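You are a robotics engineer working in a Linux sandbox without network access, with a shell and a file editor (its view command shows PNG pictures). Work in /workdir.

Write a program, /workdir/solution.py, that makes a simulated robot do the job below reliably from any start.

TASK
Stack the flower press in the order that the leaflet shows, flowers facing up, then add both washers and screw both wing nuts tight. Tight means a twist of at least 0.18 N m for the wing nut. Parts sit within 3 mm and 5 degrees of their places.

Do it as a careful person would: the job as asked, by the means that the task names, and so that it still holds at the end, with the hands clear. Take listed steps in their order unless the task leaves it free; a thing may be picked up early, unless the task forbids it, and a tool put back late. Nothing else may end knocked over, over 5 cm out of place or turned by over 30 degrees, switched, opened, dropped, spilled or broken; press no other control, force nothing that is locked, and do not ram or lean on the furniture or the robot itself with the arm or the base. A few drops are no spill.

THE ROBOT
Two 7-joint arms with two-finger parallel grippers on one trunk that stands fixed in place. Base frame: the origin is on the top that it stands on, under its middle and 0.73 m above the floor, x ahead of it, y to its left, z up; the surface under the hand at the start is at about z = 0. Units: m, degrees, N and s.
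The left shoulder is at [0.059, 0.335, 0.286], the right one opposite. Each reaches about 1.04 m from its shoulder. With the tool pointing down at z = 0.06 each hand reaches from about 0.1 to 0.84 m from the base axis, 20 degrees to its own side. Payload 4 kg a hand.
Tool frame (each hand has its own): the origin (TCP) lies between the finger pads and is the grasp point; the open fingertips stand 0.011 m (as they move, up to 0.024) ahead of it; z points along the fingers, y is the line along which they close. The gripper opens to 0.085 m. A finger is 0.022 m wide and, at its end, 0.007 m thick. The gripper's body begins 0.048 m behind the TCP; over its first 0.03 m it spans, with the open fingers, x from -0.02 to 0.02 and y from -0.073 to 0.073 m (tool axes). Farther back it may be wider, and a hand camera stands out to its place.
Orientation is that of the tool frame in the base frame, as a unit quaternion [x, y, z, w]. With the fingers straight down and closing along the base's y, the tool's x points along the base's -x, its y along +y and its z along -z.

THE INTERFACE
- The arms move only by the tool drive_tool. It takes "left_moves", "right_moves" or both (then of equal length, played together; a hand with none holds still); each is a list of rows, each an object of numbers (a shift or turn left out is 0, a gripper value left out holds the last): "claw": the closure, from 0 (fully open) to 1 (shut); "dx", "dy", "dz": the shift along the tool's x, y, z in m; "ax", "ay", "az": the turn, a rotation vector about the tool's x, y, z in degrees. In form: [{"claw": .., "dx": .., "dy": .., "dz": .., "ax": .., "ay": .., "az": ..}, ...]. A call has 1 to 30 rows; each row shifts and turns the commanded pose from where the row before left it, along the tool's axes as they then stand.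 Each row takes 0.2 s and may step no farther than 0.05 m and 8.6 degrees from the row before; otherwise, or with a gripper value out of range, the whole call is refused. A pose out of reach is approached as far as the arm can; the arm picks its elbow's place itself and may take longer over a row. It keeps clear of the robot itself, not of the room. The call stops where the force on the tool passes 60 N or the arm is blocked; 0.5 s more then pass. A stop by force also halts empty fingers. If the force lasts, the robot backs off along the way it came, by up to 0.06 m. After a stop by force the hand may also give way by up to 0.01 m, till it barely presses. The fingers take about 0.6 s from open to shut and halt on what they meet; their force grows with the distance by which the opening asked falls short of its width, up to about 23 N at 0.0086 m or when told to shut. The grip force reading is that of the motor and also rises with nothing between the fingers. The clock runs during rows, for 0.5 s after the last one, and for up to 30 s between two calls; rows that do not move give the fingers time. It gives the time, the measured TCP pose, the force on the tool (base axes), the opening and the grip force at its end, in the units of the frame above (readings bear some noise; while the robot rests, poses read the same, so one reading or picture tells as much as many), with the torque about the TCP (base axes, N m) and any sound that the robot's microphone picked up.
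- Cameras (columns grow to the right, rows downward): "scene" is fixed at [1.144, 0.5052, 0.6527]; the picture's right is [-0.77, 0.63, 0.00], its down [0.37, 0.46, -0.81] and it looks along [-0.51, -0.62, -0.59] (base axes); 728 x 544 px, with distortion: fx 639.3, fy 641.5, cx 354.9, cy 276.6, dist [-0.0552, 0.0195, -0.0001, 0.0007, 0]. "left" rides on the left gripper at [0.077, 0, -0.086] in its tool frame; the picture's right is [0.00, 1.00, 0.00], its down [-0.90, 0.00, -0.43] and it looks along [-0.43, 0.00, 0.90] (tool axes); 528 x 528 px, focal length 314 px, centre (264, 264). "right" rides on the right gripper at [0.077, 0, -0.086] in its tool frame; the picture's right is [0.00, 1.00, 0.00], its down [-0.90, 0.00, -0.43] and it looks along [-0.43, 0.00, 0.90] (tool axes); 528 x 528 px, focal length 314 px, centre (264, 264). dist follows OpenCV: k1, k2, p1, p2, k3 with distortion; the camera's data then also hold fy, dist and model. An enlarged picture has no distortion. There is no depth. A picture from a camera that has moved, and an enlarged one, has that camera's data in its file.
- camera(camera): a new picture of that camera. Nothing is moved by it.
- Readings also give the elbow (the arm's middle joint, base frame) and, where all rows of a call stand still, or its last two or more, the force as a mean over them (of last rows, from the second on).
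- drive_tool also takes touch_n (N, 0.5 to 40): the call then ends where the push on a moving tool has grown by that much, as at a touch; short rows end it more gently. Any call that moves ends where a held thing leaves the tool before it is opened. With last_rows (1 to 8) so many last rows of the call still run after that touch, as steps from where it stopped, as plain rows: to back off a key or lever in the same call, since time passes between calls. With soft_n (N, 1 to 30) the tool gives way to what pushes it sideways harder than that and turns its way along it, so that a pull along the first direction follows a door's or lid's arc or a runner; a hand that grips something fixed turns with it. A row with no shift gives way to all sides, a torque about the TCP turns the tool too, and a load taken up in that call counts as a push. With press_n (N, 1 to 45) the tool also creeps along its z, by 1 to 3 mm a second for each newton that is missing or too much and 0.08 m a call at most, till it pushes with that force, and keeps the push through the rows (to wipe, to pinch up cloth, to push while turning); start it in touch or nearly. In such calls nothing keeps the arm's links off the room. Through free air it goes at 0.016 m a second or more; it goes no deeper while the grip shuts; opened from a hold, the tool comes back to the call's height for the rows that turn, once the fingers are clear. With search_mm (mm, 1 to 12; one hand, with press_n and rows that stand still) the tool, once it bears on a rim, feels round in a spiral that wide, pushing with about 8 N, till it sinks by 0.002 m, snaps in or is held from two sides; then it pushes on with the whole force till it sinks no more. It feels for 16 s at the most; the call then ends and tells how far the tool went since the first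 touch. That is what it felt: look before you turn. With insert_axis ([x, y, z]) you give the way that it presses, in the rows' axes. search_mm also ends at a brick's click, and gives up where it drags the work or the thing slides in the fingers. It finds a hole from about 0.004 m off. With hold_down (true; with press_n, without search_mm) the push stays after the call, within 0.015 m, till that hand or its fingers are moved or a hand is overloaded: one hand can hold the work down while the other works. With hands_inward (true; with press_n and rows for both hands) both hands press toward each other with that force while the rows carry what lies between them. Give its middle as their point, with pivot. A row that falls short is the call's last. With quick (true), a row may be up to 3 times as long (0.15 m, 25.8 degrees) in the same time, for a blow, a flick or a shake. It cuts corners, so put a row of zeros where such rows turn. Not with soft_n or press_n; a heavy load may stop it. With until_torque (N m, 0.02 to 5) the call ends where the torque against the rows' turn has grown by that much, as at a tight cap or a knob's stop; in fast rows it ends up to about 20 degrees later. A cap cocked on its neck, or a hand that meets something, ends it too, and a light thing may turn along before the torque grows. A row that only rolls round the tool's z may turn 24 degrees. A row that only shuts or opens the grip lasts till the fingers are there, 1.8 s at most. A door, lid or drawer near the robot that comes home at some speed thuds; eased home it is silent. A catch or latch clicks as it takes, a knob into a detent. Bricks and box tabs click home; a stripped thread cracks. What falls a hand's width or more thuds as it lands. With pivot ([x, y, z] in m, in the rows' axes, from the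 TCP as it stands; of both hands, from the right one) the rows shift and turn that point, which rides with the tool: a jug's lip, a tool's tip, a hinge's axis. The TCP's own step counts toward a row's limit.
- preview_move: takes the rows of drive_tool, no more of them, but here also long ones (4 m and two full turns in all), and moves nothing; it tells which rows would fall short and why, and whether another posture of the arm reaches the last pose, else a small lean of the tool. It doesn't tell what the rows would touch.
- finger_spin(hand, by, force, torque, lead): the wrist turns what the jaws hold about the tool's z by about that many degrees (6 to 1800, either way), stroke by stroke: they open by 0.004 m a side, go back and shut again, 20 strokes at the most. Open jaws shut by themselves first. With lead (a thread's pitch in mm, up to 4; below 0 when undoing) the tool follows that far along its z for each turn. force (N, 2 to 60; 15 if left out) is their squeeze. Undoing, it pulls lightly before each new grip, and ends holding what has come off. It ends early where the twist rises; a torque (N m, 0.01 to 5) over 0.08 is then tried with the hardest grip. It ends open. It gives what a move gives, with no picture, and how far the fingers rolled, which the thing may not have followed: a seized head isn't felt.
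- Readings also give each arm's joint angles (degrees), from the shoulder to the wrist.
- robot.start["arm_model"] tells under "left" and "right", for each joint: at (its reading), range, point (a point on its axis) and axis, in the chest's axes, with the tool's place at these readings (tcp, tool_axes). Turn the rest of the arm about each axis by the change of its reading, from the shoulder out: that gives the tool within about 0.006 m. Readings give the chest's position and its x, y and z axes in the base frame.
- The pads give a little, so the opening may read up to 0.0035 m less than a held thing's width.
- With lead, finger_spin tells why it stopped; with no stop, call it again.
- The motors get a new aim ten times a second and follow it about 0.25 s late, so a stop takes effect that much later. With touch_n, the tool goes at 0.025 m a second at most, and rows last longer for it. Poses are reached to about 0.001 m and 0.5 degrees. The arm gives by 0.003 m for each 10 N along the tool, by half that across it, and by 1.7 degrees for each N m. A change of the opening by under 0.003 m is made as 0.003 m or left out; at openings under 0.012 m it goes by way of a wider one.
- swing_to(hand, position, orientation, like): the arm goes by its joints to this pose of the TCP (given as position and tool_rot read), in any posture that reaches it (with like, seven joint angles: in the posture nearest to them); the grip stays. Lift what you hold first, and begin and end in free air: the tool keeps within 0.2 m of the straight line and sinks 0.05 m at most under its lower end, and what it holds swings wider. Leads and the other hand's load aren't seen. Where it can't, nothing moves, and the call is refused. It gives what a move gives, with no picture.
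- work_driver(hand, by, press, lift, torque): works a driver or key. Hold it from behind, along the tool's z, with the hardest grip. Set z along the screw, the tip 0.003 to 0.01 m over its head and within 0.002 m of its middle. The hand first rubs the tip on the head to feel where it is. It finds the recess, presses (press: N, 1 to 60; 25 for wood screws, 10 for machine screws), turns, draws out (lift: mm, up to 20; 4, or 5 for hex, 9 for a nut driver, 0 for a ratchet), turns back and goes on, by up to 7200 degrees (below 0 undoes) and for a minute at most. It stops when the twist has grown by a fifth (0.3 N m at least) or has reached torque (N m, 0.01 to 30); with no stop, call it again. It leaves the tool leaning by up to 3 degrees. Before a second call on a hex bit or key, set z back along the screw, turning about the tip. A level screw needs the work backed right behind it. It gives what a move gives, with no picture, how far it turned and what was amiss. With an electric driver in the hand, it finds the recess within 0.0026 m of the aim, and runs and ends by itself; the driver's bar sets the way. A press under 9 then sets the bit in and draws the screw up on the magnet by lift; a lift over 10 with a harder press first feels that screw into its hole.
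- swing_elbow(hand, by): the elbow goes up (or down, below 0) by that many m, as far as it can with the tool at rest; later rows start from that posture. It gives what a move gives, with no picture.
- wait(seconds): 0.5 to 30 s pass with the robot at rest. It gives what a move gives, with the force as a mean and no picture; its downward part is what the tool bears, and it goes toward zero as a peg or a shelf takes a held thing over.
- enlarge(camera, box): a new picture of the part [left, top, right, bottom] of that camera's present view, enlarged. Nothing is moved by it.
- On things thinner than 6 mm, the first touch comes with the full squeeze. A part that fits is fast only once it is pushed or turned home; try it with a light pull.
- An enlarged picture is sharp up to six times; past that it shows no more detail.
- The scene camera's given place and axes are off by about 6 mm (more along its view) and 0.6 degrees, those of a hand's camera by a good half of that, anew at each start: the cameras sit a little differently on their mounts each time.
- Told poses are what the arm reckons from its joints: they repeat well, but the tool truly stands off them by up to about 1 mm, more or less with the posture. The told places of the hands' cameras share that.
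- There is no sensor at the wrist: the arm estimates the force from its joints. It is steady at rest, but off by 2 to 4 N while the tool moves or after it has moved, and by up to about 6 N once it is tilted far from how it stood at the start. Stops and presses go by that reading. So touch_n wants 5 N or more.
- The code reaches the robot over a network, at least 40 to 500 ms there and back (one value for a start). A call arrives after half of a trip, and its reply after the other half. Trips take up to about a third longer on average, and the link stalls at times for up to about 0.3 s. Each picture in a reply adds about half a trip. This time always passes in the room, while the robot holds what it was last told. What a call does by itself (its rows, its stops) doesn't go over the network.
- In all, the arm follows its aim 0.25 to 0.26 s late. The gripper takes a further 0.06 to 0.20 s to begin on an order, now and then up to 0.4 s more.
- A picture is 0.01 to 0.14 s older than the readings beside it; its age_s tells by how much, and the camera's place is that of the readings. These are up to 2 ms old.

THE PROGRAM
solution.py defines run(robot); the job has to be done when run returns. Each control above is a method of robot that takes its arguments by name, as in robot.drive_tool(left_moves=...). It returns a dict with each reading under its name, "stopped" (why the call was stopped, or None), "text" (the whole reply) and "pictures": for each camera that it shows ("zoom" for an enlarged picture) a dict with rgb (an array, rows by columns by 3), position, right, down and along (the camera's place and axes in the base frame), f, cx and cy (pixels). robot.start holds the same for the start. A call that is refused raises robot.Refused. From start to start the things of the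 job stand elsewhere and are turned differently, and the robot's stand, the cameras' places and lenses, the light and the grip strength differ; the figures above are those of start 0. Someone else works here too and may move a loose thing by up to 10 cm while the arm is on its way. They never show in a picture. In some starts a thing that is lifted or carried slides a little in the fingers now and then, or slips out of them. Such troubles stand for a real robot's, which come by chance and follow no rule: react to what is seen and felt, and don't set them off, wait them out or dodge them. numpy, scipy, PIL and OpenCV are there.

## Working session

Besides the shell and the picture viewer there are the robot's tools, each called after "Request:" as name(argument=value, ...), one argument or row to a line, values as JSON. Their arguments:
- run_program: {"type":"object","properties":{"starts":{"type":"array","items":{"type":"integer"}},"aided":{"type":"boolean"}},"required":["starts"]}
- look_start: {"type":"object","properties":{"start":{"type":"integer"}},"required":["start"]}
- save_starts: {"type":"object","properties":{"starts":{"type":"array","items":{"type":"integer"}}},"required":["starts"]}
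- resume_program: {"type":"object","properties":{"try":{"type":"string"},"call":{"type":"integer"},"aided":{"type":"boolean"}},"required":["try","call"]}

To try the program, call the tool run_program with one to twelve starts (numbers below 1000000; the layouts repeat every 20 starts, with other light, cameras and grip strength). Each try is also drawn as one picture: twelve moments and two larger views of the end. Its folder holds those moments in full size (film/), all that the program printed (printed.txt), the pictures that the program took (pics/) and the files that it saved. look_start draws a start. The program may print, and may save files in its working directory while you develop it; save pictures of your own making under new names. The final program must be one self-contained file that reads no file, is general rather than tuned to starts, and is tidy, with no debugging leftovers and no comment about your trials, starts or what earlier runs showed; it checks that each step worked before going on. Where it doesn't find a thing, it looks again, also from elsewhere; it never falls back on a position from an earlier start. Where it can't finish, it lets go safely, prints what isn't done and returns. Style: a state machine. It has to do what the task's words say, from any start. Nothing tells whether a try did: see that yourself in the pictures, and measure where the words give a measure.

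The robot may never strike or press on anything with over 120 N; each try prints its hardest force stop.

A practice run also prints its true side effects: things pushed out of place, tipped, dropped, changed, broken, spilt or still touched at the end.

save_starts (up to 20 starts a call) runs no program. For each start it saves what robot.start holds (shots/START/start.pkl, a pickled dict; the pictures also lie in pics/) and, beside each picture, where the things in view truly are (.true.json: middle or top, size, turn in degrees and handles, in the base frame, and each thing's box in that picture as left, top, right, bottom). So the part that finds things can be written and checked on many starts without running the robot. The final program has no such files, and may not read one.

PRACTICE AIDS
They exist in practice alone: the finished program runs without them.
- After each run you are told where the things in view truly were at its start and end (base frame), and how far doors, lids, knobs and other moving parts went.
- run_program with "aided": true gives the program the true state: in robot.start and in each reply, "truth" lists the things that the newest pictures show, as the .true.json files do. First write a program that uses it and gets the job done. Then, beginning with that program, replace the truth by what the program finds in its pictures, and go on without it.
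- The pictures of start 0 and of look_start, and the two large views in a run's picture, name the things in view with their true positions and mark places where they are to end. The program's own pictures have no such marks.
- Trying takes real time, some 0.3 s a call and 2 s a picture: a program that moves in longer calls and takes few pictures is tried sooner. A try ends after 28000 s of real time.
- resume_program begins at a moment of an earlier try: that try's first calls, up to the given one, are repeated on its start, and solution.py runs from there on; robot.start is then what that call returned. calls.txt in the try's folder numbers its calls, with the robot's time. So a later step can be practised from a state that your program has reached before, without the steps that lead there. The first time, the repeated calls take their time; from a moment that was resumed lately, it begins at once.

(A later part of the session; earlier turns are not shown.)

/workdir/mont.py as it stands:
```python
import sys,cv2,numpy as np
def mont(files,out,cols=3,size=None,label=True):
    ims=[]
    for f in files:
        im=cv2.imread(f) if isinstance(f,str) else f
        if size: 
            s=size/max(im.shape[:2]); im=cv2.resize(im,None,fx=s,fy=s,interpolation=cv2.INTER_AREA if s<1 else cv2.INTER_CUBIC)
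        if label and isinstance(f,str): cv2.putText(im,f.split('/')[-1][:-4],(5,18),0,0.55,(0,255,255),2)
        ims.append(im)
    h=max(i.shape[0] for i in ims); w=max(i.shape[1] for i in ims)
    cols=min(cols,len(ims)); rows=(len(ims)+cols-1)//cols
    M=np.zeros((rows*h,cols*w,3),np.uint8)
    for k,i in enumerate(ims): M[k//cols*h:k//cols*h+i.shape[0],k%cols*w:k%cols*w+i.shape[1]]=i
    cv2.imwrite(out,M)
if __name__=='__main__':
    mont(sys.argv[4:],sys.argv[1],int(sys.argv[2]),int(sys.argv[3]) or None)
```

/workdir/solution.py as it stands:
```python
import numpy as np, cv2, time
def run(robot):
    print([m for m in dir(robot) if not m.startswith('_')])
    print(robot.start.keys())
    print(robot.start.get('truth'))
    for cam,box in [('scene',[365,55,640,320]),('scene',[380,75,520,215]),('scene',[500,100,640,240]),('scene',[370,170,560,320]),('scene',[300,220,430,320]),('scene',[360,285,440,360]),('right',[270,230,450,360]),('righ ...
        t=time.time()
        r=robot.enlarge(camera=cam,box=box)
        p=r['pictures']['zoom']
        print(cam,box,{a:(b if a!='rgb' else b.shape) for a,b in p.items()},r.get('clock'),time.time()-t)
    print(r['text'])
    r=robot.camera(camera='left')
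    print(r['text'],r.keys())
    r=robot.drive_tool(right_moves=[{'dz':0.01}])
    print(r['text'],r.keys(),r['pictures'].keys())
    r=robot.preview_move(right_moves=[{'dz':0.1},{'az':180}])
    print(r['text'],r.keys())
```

View /workdir/v/a.png

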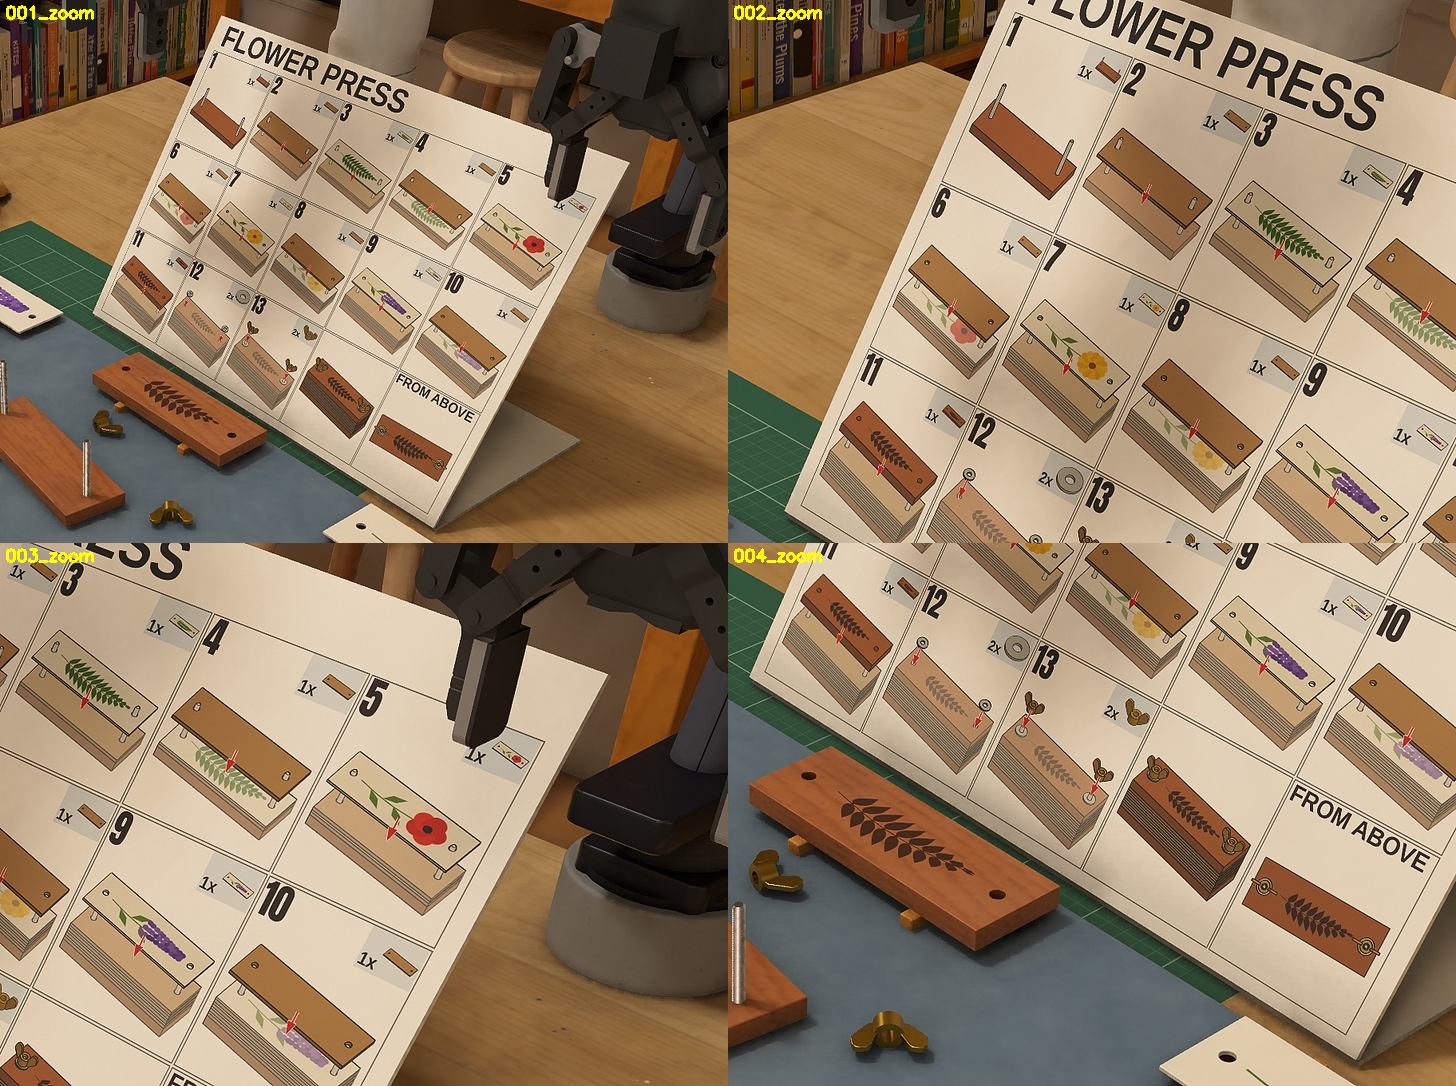

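View /workdir/v/b.png

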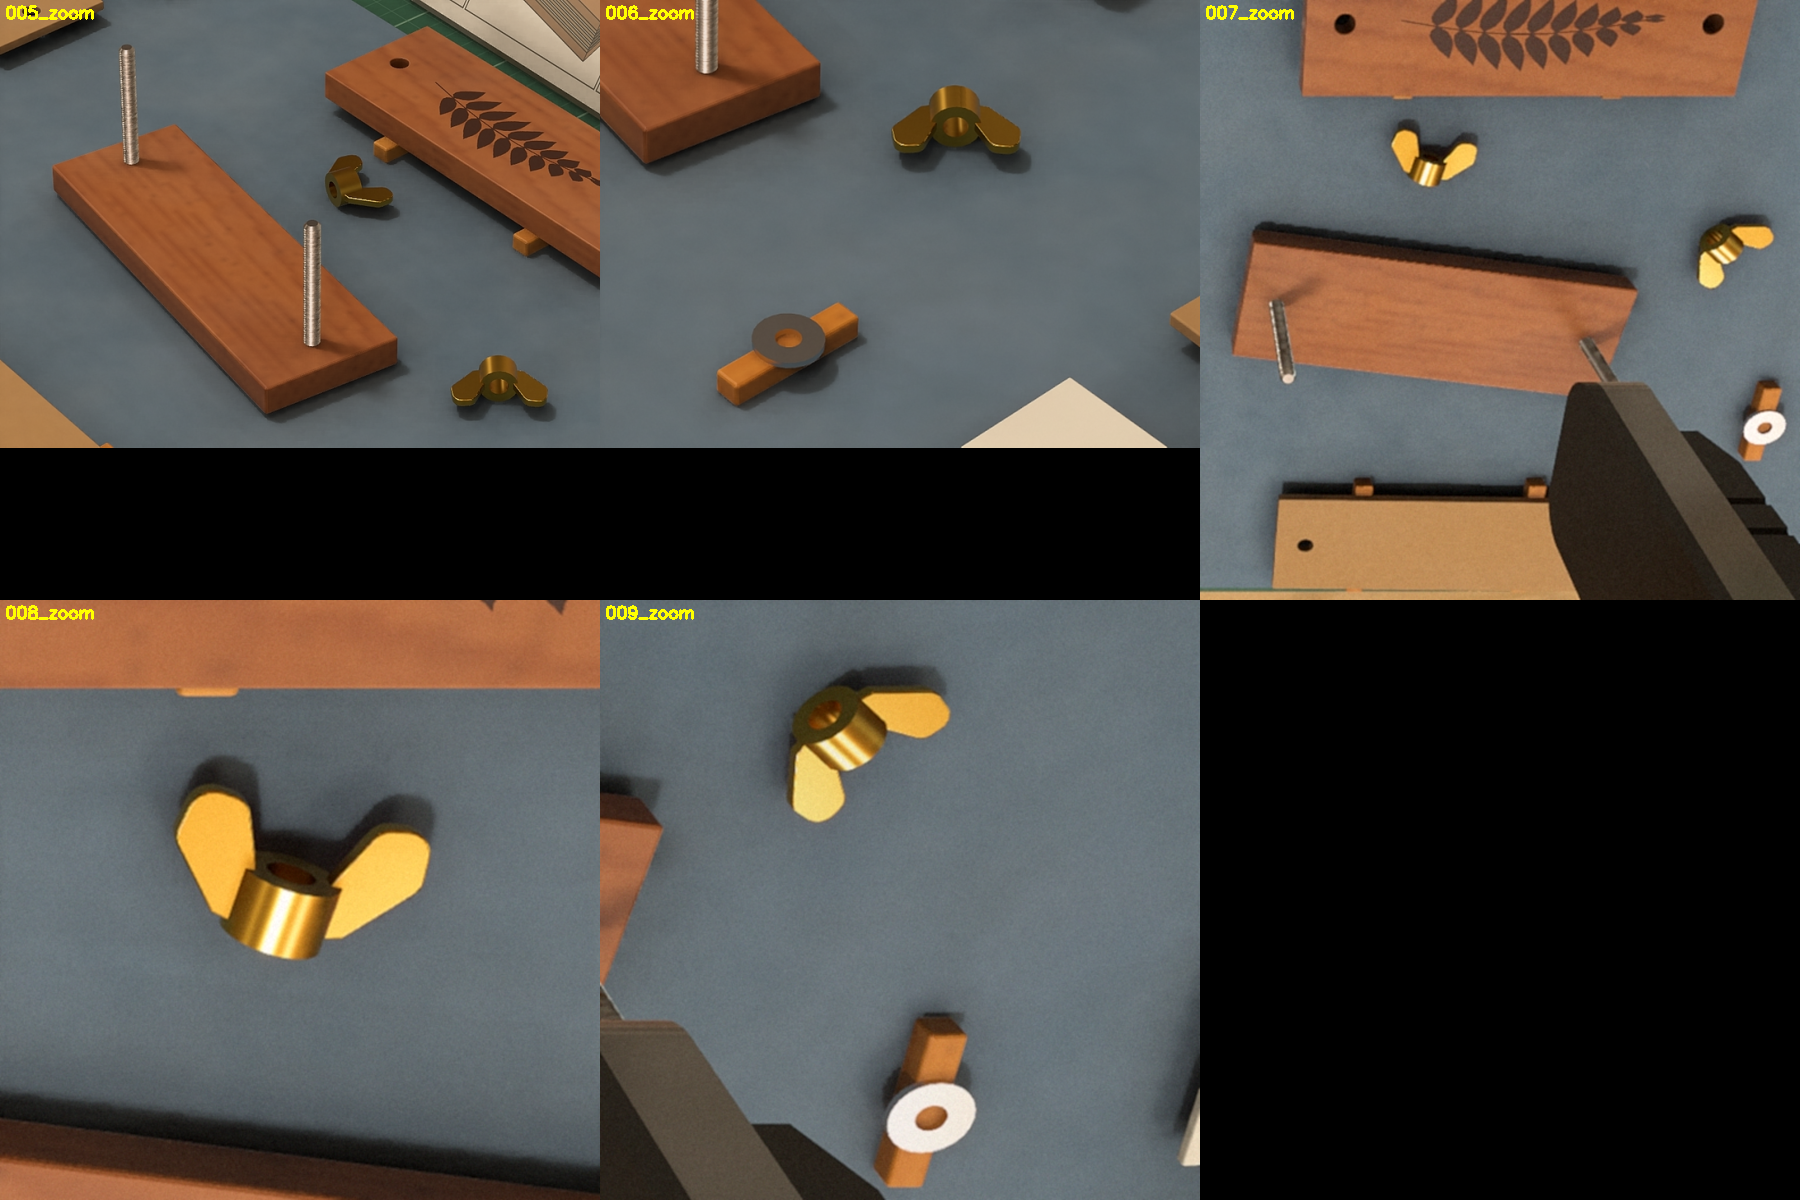

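```bash
cd /workdir; mkdir -p dev; cat > dev/base.py <<'E'
import numpy as np, cv2, time, pickle
from scipy.spatial.transform import Rotation as Rot
np.set_printoptions(precision=4,suppress=True,linewidth=160)
def pose(r,h): return np.array(r[h+'_position'],float), Rot.from_quat(r[h+'_tool_rot']).as_matrix()
def down(az,lean=0):
    a=np.radians(az); x=np.array([np.cos(a),np.sin(a),0]); z=np.array([0,0,-1.]); R=np.stack([x,np.cross(z,x),z],1)
    return R@Rot.from_euler('y',lean,degrees=True).as_matrix()
class H:
    def __init__(s,robot,h):
        s.robot=robot; s.h=h; s.r=robot.start; s.p,s.R=pose(s.r,h)
    def meas(s): return pose(s.r,s.h)
    def drive(s,rows,**k):
        for i in range(0,len(rows),30):
            s.r=s.robot.drive_tool(**{s.h+'_moves':rows[i:i+30]},**k)
            if s.r['stopped']:
                print('STOP',s.r['stopped']); s.p,s.R=s.meas(); break
        return s.r
    def go(s,p=None,R=None,step=0.04,claw=None,rest=0,ang=8,**k):
        p=s.p if p is None else np.array(p,float); R=s.R if R is None else R
        rv=Rot.from_matrix(s.R.T@R).as_rotvec(degrees=True)
        n=int(max(1,np.ceil(np.linalg.norm(p-s.p)/step),np.ceil(np.linalg.norm(rv)/ang)))
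        rows=[]; Rc=s.R
        for i in range(n):
            d=Rc.T@(p-s.p)/n; a=rv/n
            rows.append(dict(dx=d[0],dy=d[1],dz=d[2],ax=a[0],ay=a[1],az=a[2])); Rc=Rc@Rot.from_rotvec(a,degrees=True).as_matrix()
        if claw is not None: rows[0]['claw']=claw
        rows+=[{'dx':0.0}]*rest
        s.p,s.R=p,R
        return s.drive([{k2:float(v) for k2,v in r.items()} for r in rows],**k)
    def claw(s,c): return s.drive([{'claw':float(c)}])
    def rep(s,tag=''):
        p,R=s.meas(); h=s.h; r=s.r
        print(tag,'t',r['clock'],'p',p,'err mm',((p-s.p)*1000).round(1),'rot',Rot.from_matrix(R@s.R.T).as_rotvec(degrees=True).round(2),'F',r[h+'_ft_force'],'T',r[h+'_torque'],'w',r[h+'_gripper_width'],r[h+'_grip_force'],'q',r[h+'_joint angles'], r['stopped'] or '')
    def pic(s): return s.robot.camera(camera=s.h)['pictures'][s.h]
    def zoom(s,pic,P,size):
        d=np.array(P)-pic['position']; z=d@pic['along']; u=pic['cx']+pic['f']*(d@pic['right'])/z; v=pic['cy']+pic['f']*(d@pic['down'])/z
        r=max(44,pic['f']*size/z/2); u=np.clip(u,r,528-r); v=np.clip(v,r,528-r)
        return s.robot.enlarge(camera=s.h,box=[int(u-r),int(v-r),int(u-r)+int(2*r),int(v-r)+int(2*r)])['pictures']['zoom']
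def truth(r,name): return [t for t in r['truth'] if t['name']==name]
E
cat > dev/e1.py <<'E'
def run(robot):
    a=H(robot,'right')
    a.go([0.62,-0.17,0.25],down(180)); a.rep('go')
    for i in range(2): a.go(); a.rep('zero')
    for i in range(5): a.go(a.p+[0.0002,0,0]); a.rep('x+.2')
    for i in range(3): a.go(a.p+[0,0.0005,0]); a.rep('y+.5')
    for i in range(3): a.go(a.p+[0,-0.0005,0]); a.rep('y-.5')
    a.go([0.627,-0.17,0.2],down(82)); a.rep('over base'); pic=a.pic()
    a.go([0.627,-0.17,0.10],down(82),rest=2); a.rep('over base'); pic=a.pic()
    u=np.array([np.cos(np.radians(82)),np.sin(np.radians(82)),0]); c=np.array([0.627,-0.17,0])
    for s in (1,-1):
        a.zoom(pic,c+s*0.065*u+[0,0,0.074],0.02)
    for cl in (0.2,0.35,0.6,0.8,0.9,1.0):
        a.claw(cl); a.rep('claw %g'%cl); a.pic()
    a.claw(0)
    a.go([0.627,-0.17,0.13]); a.go([0.667,-0.42,0.13],down(90))
    a.go([0.667,-0.42,0.06],rest=2); a.rep('poppy'); pic=a.pic()
    for s in (1,-1): a.zoom(pic,[0.667+s*0.002,-0.42+s*0.065,0.018],0.02)
    a.go([0.582,-0.42,0.06],rest=2); a.rep('spacer'); pic=a.pic()
    for s in (1,-1): a.zoom(pic,[0.582,-0.42+s*0.065,0.018],0.02)
    a.go([0.582,-0.42,0.13]); a.go([0.497,-0.15,0.13]); a.go([0.497,-0.15,0.08],rest=2); a.rep('lid'); pic=a.pic()
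    for s in (1,-1): a.zoom(pic,[0.497,-0.15+s*0.065,0.027],0.02)
    a.go([0.497,-0.15,0.13]); a.go([0.596,-0.05-0.077,0.13],rest=2); a.rep('nut'); pic=a.pic(); a.zoom(pic,[0.596,-0.05,0.015],0.05)
    a.go([0.685,-0.015-0.077,0.08],rest=2); a.rep('washer'); pic=a.pic(); a.zoom(pic,[0.685,-0.015,0.015],0.05)
    print(a.r['text'])
E
cat dev/base.py dev/e1.py > solution.py
```

```text
(no output)
```

Request:
run_program(
  starts=[0],
)

```text
start 0: the program ran to its end; ended at 61 s after 56 calls; force stops 0; side effects: press base is still touched; picture: runs/003_start0/film.png
truly, at the start (base frame, m): press base middle [0.627, -0.17, 0.041], turned -98.0 degrees; cardboard spacer middle [0.752, -0.42, 0.017], turned 88.0 degrees; fern blotter middle [0.667, 0.12, 0.016], turned 91.0 degrees; cardboard spacer middle [0.582, 0.12, 0.017], turned 89.0 degrees; poppy blotter middle [0.667, -0.42, 0.016], turned 88.0 degrees; cardboard spacer middle [0.582, -0.42, 0.017], turned 91.0 degrees; marigold blotter middle [0.497, 0.12, 0.016], turned 89.0 degrees; cardboard spacer middle [0.752, 0.12, 0.017], turned 88.0 degrees; lavender blotter middle [0.497, -0.42, 0.016], turned 91.0 degrees; cardboard spacer middle [0.752, -0.15, 0.017], turned 89.0 degrees; press lid middle [0.497, -0.15, 0.021], turned 90.0 degrees; washer middle [0.685, -0.285, 0.016], turned 90.0 degrees; washer middle [0.685, -0.015, 0.016], turned 90.0 degrees; wing nut middle [0.555, -0.177, 0.015], turned -103.0 degrees; wing nut middle [0.596, -0.05, 0.015], turned 139.0 degrees; flower press leaflet middle [0.342, -0.125, 0.133], turned 89.0 degrees
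truly, at the end (base frame, m): press base middle [0.627, -0.17, 0.041], turned -98.0 degrees; cardboard spacer middle [0.753, -0.42, 0.017], turned 88.0 degrees; fern blotter middle [0.668, 0.12, 0.016], turned 91.0 degrees; cardboard spacer middle [0.583, 0.12, 0.017], turned 89.0 degrees; poppy blotter middle [0.668, -0.42, 0.016], turned 88.0 degrees; cardboard spacer middle [0.583, -0.42, 0.017], turned 91.0 degrees; marigold blotter middle [0.498, 0.12, 0.016], turned 89.0 degrees; cardboard spacer middle [0.753, 0.12, 0.017], turned 88.0 degrees; lavender blotter middle [0.498, -0.42, 0.016], turned 91.0 degrees; cardboard spacer middle [0.753, -0.15, 0.017], turned 89.0 degrees; press lid middle [0.498, -0.15, 0.021], turned 90.0 degrees; washer middle [0.685, -0.285, 0.016], turned 90.0 degrees; washer middle [0.685, -0.015, 0.016], turned 90.0 degrees; wing nut middle [0.554, -0.179, 0.015], turned -103.0 degrees; wing nut middle [0.595, -0.049, 0.015], turned 139.0 degrees; blue project board middle [0.625, -0.15, 0.008], turned 90.0 degrees
09] err mm [0.  0.2 0.9] rot [ 0.25  0.06 -0.11] F [0.2, -1.6, -1.6] T [0.09, 0.08, 0.12] w 0.034 0.0 q [-4.1, 56.1, -43.1, 69.7, 37.4, 68.0, 42.4] 
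claw 0.8 t 30.2 p [ 0.627  -0.1698  0.1009] err mm [0.  0.2 0.9] rot [ 0.25  0.06 -0.11] F [0.2, -1.5, -1.6] T [0.07, 0.09, 0.12] w 0.0172 0.0 q [-4.1, 56.1, -43.1, 69.7, 37.4, 67.9, 42.4] 
claw 0.9 t 32.0 p [ 0.627  -0.1698  0.1009] err mm [0.  0.2 0.9] rot [ 0.25  0.06 -0.11] F [0.3, -1.8, -1.4] T [0.1, 0.1, 0.12] w 0.0083 0.0 q [-4.1, 56.1, -43.1, 69.7, 37.4, 67.9, 42.4] 
claw 1 t 33.8 p [ 0.627  -0.1698  0.1008] err mm [0.  0.2 0.8] rot [ 0.25  0.06 -0.11] F [0.2, -1.7, -1.6] T [0.1, 0.1, 0.12] w 0.0 17.3 q [-4.1, 56.1, -43.1, 69.7, 37.4, 67.9, 42.4] 
poppy t 41.0 p [ 0.6668 -0.4205  0.0608] err mm [-0.2 -0.5  0.8] rot [0.08 0.24 0.  ] F [0.8, -0.7, 0.2] T [0.13, 0.23, 0.0] w 0.0851 0.1 q [-27.2, 62.5, -44.4, 64.6, 41.8, 68.1, 74.3] 
spacer t 44.4 p [ 0.581  -0.4202  0.0608] err mm [-1.  -0.2  0.8] rot [0.08 0.08 0.  ] F [0.9, -0.8, 0.4] T [0.24, 0.13, 0.1] w 0.0851 0.1 q [-34.1, 54.1, -44.4, 86.3, 42.1, 57.4, 68.2] 
lid t 51.8 p [ 0.497  -0.1499  0.0808] err mm [0.  0.1 0.8] rot [0.08 0.24 0.  ] F [0.0, -1.3, -0.7] T [0.17, -0.07, 0.08] w 0.0851 0.1 q [-4.6, 46.5, -44.1, 97.8, 39.2, 52.4, 34.5] 
nut t 56.5 p [ 0.5965 -0.1266  0.1305] err mm [0.5 0.4 0.5] rot [0.08 0.24 0.  ] F [1.4, 0.3, 0.2] T [-0.08, 0.15, 0.08] w 0.0851 0.1 q [-0.6, 52.6, -44.9, 71.7, 36.5, 69.9, 45.1] 
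washer t 59.4 p [ 0.6848 -0.0916  0.084 ] err mm [-0.2  0.4  4. ] rot [0.08 0.73 0.  ] F [-3.1, -2.4, 6.5] T [-0.06, 0.44, 0.2] w 0.0855 0.5 q [8.6, 67.2, -41.1, 43.8, 37.8, 78.9, 53.8] 
clock: 59.4
left_position: [0.4307, 0.1612, 0.302]
left_tool_rot: [0.0, 1.0, 0.0, 0.0]
left_ft_force: [-0.2, -0.6, 0.5]
left_mean force: [-0.06, -0.55, 0.57]
left_torque: [0.06, -0.07, -0.02]
left_gripper_width: 0.0851
left_grip_force: 0.1
left_joint angles: [-7.7, 19.6, -44.3, 89.7, 13.9, 76.5, 141.8]
left_elbow: [0.1949, 0.3549, 0.6841]
right_position: [0.6848, -0.0916, 0.084]
right_tool_rot: [0.707, 0.707, -0.004, -0.005]
right_ft_force: [-3.1, -2.4, 6.5]
right_mean force: [-2.34, -2.29, 6.14]
right_torque: [-0.06, 0.44, 0.2]
right_gripper_width: 0.0855
right_grip_force: 0.5
right_joint angles: [8.6, 67.2, -41.1, 43.8, 37.8, 78.9, 53.8]
right_elbow: [0.443, -0.2792, 0.4528]
right joints allow a turn about the tool's z of: [250.0, -130.0]
chest position: [-0.0001, -0.0002, 0.2856]
chest axes: [[1.0, 0.0, 0.0001], [0.0, 1.0, 0.0], [-0.0001, 0.0, 1.0]]
```

Request:
save_starts(
  starts=[20,21,22,23,33,36,40,53,1002],
)

```text
shots/20: start.pkl, pics/000_scene.true.json, pics/000_right.true.json, pics/000_left.true.json
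shots/21: start.pkl, pics/000_scene.true.json, pics/000_right.true.json, pics/000_left.true.json
shots/22: start.pkl, pics/000_scene.true.json, pics/000_right.true.json, pics/000_left.true.json
shots/23: start.pkl, pics/000_scene.true.json, pics/000_right.true.json, pics/000_left.true.json
shots/33: start.pkl, pics/000_scene.true.json, pics/000_right.true.json, pics/000_left.true.json
shots/36: start.pkl, pics/000_scene.true.json, pics/000_right.true.json, pics/000_left.true.json
shots/40: start.pkl, pics/000_scene.true.json, pics/000_right.true.json, pics/000_left.true.json
start 53: the simulator could not run this start; take another
shots/1002: start.pkl, pics/000_scene.true.json, pics/000_right.true.json, pics/000_left.true.json
```

```bash
cd /workdir; cut -c1-150 runs/003_start0/printed.txt | head -24; python3 summ.py 20 21 22 23 33 36 40 1002; ls runs/003_start0/pics/*.png | tr '\n' ' '; python3 mont.py v/a.png 4 480 $(ls runs/003_start0/pics/*right.png | tail -n +2|head -12); python3 mont.py v/b.png 4 480 $(ls runs/003_start0/pics/*zoom.png)
```

```text
go t 1.9 p [ 0.6193 -0.1698  0.2499] err mm [-0.7  0.2 -0.1] rot [0.   0.11 0.  ] F [1.5, 0.3, 0.3] T [-0.07, 0.32, 0.04] w 0.0851 0.0 q [-7.6, 53.2, 
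zero t 3.0 p [ 0.6192 -0.1702  0.2504] err mm [-0.8 -0.2  0.4] rot [0.   0.   0.11] F [1.8, 0.3, 0.1] T [-0.14, 0.35, 0.03] w 0.0851 0.1 q [-7.7, 53.1
zero t 4.0 p [ 0.6192 -0.1702  0.2502] err mm [-0.8 -0.2  0.2] rot [0.   0.   0.11] F [1.9, 0.3, 0.3] T [-0.15, 0.36, 0.03] w 0.0851 0.1 q [-7.7, 53.1
x+.2 t 5.1 p [ 0.6206 -0.1699  0.25  ] err mm [0.4 0.1 0. ] rot [0.   0.   0.11] F [1.9, 0.1, 0.0] T [-0.01, 0.27, 0.09] w 0.0851 0.0 q [-7.5, 53.2, -
x+.2 t 6.1 p [ 0.6207 -0.17    0.25  ] err mm [0.3 0.  0. ] rot [0.   0.   0.11] F [1.9, -0.1, 0.0] T [0.02, 0.27, 0.09] w 0.0851 0.1 q [-7.6, 53.2, -
x+.2 t 7.2 p [ 0.6207 -0.17    0.25  ] err mm [0.1 0.  0. ] rot [0. 0. 0.] F [1.9, 0.1, 0.1] T [-0.02, 0.27, 0.09] w 0.0851 0.0 q [-7.6, 53.2, -64.7, 
x+.2 t 8.2 p [ 0.6207 -0.17    0.25  ] err mm [-0.1  0.   0. ] rot [0.   0.   0.11] F [2.0, 0.0, 0.1] T [0.0, 0.29, 0.09] w 0.0851 0.0 q [-7.6, 53.2, 
x+.2 t 9.3 p [ 0.6207 -0.17    0.25  ] err mm [-0.3  0.   0. ] rot [0.   0.   0.11] F [2.0, 0.0, 0.0] T [0.01, 0.29, 0.09] w 0.0851 0.0 q [-7.6, 53.2,
y+.5 t 10.4 p [ 0.6207 -0.17    0.25  ] err mm [-0.3 -0.5  0. ] rot [0.   0.   0.11] F [1.9, 0.0, 0.2] T [-0.01, 0.27, 0.09] w 0.0851 0.1 q [-7.6, 53.
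y+.5 t 11.5 p [ 0.6212 -0.1692  0.25  ] err mm [ 0.2 -0.2  0. ] rot [0.   0.   0.11] F [2.0, -0.1, -0.3] T [0.17, 0.47, 0.06] w 0.0851 0.0 q [-7.4, 53
y+.5 t 12.5 p [ 0.6204 -0.1685  0.2499] err mm [-0.6  0.  -0.1] rot [0.   0.   0.11] F [2.2, 0.4, 0.2] T [-0.08, 0.5, 0.16] w 0.0851 0.0 q [-7.4, 53.2
y-.5 t 13.6 p [ 0.6212 -0.1693  0.2501] err mm [ 0.2 -0.3  0.1] rot [0. 0. 0.] F [2.5, -0.3, 0.0] T [-0.07, 0.45, 0.11] w 0.0851 0.0 q [-7.4, 53.3, -6
y-.5 t 14.7 p [ 0.6209 -0.169   0.2502] err mm [-0.1  0.5  0.2] rot [0.   0.   0.11] F [2.4, 0.0, 0.1] T [-0.06, 0.44, 0.17] w 0.0851 0.1 q [-7.4, 53.
y-.5 t 15.7 p [ 0.6211 -0.1707  0.2501] err mm [ 0.1 -0.7  0.1] rot [ 0.11 -0.    0.11] F [1.8, 0.3, 0.1] T [-0.16, 0.38, 0.2] w 0.0851 0.2 q [-7.6, 5
over base t 19.2 p [ 0.6267 -0.1696  0.2005] err mm [-0.3  0.4  0.5] rot [ 0.25  0.06 -0.28] F [0.9, -0.7, -0.6] T [0.06, 0.19, -0.12] w 0.0851 0.1 q 
over base t 21.6 p [ 0.6269 -0.1699  0.1008] err mm [-0.1  0.1  0.8] rot [ 0.25  0.06 -0.11] F [0.2, -1.6, -1.6] T [0.08, 0.09, 0.12] w 0.0851 0.0 q [
claw 0.2 t 24.5 p [ 0.627  -0.1698  0.101 ] err mm [0.  0.2 1. ] rot [ 0.25  0.06 -0.11] F [0.3, -1.7, -1.7] T [0.1, 0.11, 0.12] w 0.068 0.2 q [-4.1, 
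claw 0.35 t 26.4 p [ 0.627  -0.1698  0.101 ] err mm [0.  0.2 1. ] rot [ 0.25  0.06 -0.11] F [0.1, -1.6, -1.6] T [0.08, 0.08, 0.12] w 0.0551 0.1 q [-4.
claw 0.6 t 28.2 p [ 0.627  -0.1698  0.1009] err mm [0.  0.2 0.9] rot [ 0.25  0.06 -0.11] F [0.2, -1.6, -1.6] T [0.09, 0.08, 0.12] w 0.034 0.0 q [-4.1,
claw 0.8 t 30.2 p [ 0.627  -0.1698  0.1009] err mm [0.  0.2 0.9] rot [ 0.25  0.06 -0.11] F [0.2, -1.5, -1.6] T [0.07, 0.09, 0.12] w 0.0172 0.0 q [-4.1
claw 0.9 t 32.0 p [ 0.627  -0.1698  0.1009] err mm [0.  0.2 0.9] rot [ 0.25  0.06 -0.11] F [0.3, -1.8, -1.4] T [0.1, 0.1, 0.12] w 0.0083 0.0 q [-4.1, 
claw 1 t 33.8 p [ 0.627  -0.1698  0.1008] err mm [0.  0.2 0.8] rot [ 0.25  0.06 -0.11] F [0.2, -1.7, -1.6] T [0.1, 0.1, 0.12] w 0.0 17.3 q [-4.1, 56.1
poppy t 41.0 p [ 0.6668 -0.4205  0.0608] err mm [-0.2 -0.5  0.8] rot [0.08 0.24 0.  ] F [0.8, -0.7, 0.2] T [0.13, 0.23, 0.0] w 0.0851 0.1 q [-27.2, 62
spacer t 44.4 p [ 0.581  -0.4202  0.0608] err mm [-1.  -0.2  0.8] rot [0.08 0.08 0.  ] F [0.9, -0.8, 0.4] T [0.24, 0.13, 0.1] w 0.0851 0.1 q [-34.1, 5
--- 20 board [ 0.624 -0.15 ] 90 L [0.4425, 0.1244, 0.2648] R [0.4891, -0.2376, 0.2897] cam [ 0.96   -0.8682  0.6976]
     press base [0.627, -0.17, 0.041] rel 0.002 -0.02 yaw -98.0 rel 172 tilt 0 [0.008, 0.074]
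     press lid [0.497, -0.15, 0.021] rel -0.128 0.0 yaw 90.0 rel 0 tilt 0 [0.015, 0.027]
     wing nut [0.555, -0.177, 0.015] rel -0.07 -0.027 yaw -103.0 rel 167 tilt 90 [0.008, 0.022]
     wing nut [0.596, -0.05, 0.015] rel -0.029 0.1 yaw 139.0 rel 49 tilt 90 [0.008, 0.022]
     flower press leaflet [0.342, -0.125, 0.133] rel -0.283 0.025 yaw 89.0 rel -1 tilt 0 [0.0, 0.265]
--- 21 board [0.548 0.053] 135 L [0.4992, 0.3753, 0.304] R [0.3761, -0.0146, 0.3041] cam [ 1.2517 -0.3289  0.6598]
     press base [0.548, 0.053, 0.041] rel 0.0 0.0 yaw 135.0 rel 0 tilt 0 [0.008, 0.074]
     press lid [0.46, -0.015, 0.021] rel -0.11 0.014 yaw 134.0 rel -1 tilt 0 [0.015, 0.027]
     wing nut [0.579, -0.119, 0.015] rel -0.1 -0.144 yaw 120.0 rel -15 tilt 90 [0.008, 0.022]
     wing nut [0.432, 0.098, 0.015] rel -0.05 0.114 yaw 96.0 rel -39 tilt 90 [0.008, 0.022]
     flower press leaflet [0.314, -0.117, 0.133] rel -0.286 0.045 yaw 133.0 rel -2 tilt 0 [0.0, 0.265]
--- 22 board [ 0.475 -0.1  ] 90 L [0.4326, 0.1554, 0.2969] R [0.494, -0.2255, 0.3016] cam [1.101  0.4653 0.6625]
     press base [0.417, -0.176, 0.041] rel -0.058 -0.076 yaw -165.0 rel 105 tilt 0 [0.008, 0.074]
     press lid [0.356, -0.349, 0.024] rel -0.119 -0.249 yaw -96.0 rel 174 tilt 0 [0.017, 0.03]
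     wing nut [0.48, -0.254, 0.015] rel 0.005 -0.154 yaw -24.0 rel -114 tilt 90 [0.008, 0.022]
     wing nut [0.473, 0.0, 0.015] rel -0.002 0.1 yaw 45.0 rel -45 tilt 90 [0.008, 0.022]
--- 23 board [ 0.625 -0.15 ] 90 L [0.4451, 0.1149, 0.3069] R [0.4964, -0.2211, 0.294] cam [1.1218 0.2875 0.8701]
     press base [0.625, -0.15, 0.041] rel 0.0 0.0 yaw 90.0 rel 0 tilt 0 [0.008, 0.074]
     lavender blotter [0.498, -0.42, 0.019] rel -0.127 -0.27 yaw 92.0 rel 2 tilt 3 [0.013, 0.025]
     press lid [0.519, -0.29, 0.019] rel -0.106 -0.14 yaw -92.0 rel 178 tilt 3 [0.008, 0.029]
     wing nut [0.535, -0.159, 0.015] rel -0.09 -0.009 yaw -21.0 rel -111 tilt 90 [0.003, 0.026]
     wing nut [0.595, -0.046, 0.015] rel -0.03 0.104 yaw -167.0 rel 103 tilt 90 [0.003, 0.026]
     flower press leaflet [0.333, -0.099, 0.133] rel -0.292 0.052 yaw 92.0 rel 2 tilt 0 [0.0, 0.265]
--- 33 board [ 0.442 -0.053] 135 L [0.4029, 0.2218, 0.3299] R [0.4404, -0.132, 0.3181] cam [ 1.2079 -0.3759  0.622 ]
     press base [0.442, -0.053, 0.041] rel 0.0 0.0 yaw 135.0 rel 0 tilt 0 [0.008, 0.074]
     press lid [0.352, -0.143, 0.021] rel -0.127 0.0 yaw 135.0 rel 0 tilt 0 [0.015, 0.027]
     wing nut [0.385, -0.081, 0.015] rel -0.06 0.021 yaw -35.0 rel -170 tilt 90 [0.008, 0.022]
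     wing nut [0.329, 0.056, 0.015] rel -0.003 0.157 yaw 16.0 rel -119 tilt 90 [0.008, 0.022]
--- 36 board [0.407 0.053] 135 L [0.4212, 0.4645, 0.2879] R [0.3742, -0.0417, 0.2852] cam [1.1676 0.1277 0.7786]
     press base [0.407, 0.053, 0.041] rel 0.0 -0.0 yaw 135.0 rel 0 tilt 0 [0.008, 0.074]
     press lid [0.551, -0.019, 0.02] rel 0.051 -0.153 yaw -127.0 rel 98 tilt 13 [0.008, 0.032]
     wing nut [0.391, -0.025, 0.015] rel -0.066 -0.044 yaw 169.0 rel 34 tilt 90 [0.008, 0.022]
     wing nut [0.403, 0.132, 0.015] rel 0.053 0.059 yaw -41.0 rel -176 tilt 90 [0.008, 0.022]
     flower press leaflet [0.264, -0.212, 0.133] rel -0.288 -0.086 yaw 135.0 rel 0 tilt 0 [0.0, 0.265]
--- 40 board [ 0.624 -0.15 ] 90 L [0.4193, 0.1899, 0.2903] R [0.4612, -0.2867, 0.277] cam [0.9467 0.3306 0.9214]
     press base [0.627, -0.17, 0.041] rel 0.002 -0.02 yaw -98.0 rel 172 tilt 0 [0.008, 0.074]
     press lid [0.497, -0.15, 0.021] rel -0.128 0.0 yaw 90.0 rel 0 tilt 0 [0.015, 0.027]
     wing nut [0.555, -0.177, 0.015] rel -0.07 -0.027 yaw -103.0 rel 167 tilt 90 [0.008, 0.022]
     wing nut [0.596, -0.05, 0.015] rel -0.029 0.1 yaw 139.0 rel 49 tilt 90 [0.008, 0.022]
     flower press leaflet [0.342, -0.125, 0.133] rel -0.283 0.025 yaw 89.0 rel -1 tilt 0 [0.0, 0.265]
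--- 1002 board [ 0.475 -0.1  ] 90 L [0.4304, 0.1618, 0.3576] R [0.4871, -0.2419, 0.2904] cam [0.9514 0.451  0.8038]
     press base [0.417, -0.176, 0.041] rel -0.058 -0.076 yaw -165.0 rel 105 tilt 0 [0.008, 0.074]
     press lid [0.356, -0.349, 0.024] rel -0.119 -0.249 yaw -96.0 rel 174 tilt 0 [0.017, 0.03]
     wing nut [0.48, -0.254, 0.015] rel 0.005 -0.154 yaw -24.0 rel -114 tilt 90 [0.008, 0.022]
     wing nut [0.473, 0.0, 0.015] rel -0.002 0.1 yaw 45.0 rel -45 tilt 90 [0.008, 0.022]
runs/003_start0/pics/000_left.png runs/003_start0/pics/000_right.png runs/003_start0/pics/000_scene.png runs/003_start0/pics/019_right.png runs/003_start0/pics/022_right.png runs/003_start0/pics/023_zoom.png runs/003_start0/pics/024_zoom.png runs/003_start0/pics/026_right.png runs/003_start0/pics/028_right.png runs/003_start0/pics/031_right.png runs/003_start0/pics/033_right.png runs/003_start0/pics/036_right.png runs/003_start0/pics/038_right.png runs/003_start0/pics/044_right.png runs/003_start0/pics/045_zoom.png runs/003_start0/pics/046_zoom.png runs/003_start0/pics/049_right.png runs/003_start0/pics/050_zoom.png runs/003_start0/pics/051_zoom.png runs/003_start0/pics/056_right.png runs/003_start0/pics/057_zoom.png runs/003_start0/pics/058_zoom.png runs/003_start0/pics/062_right.png runs/003_start0/pics/063_zoom.png runs/003_start0/pics/066_right.png runs/003_start0/pics/067_zoom.png 
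```

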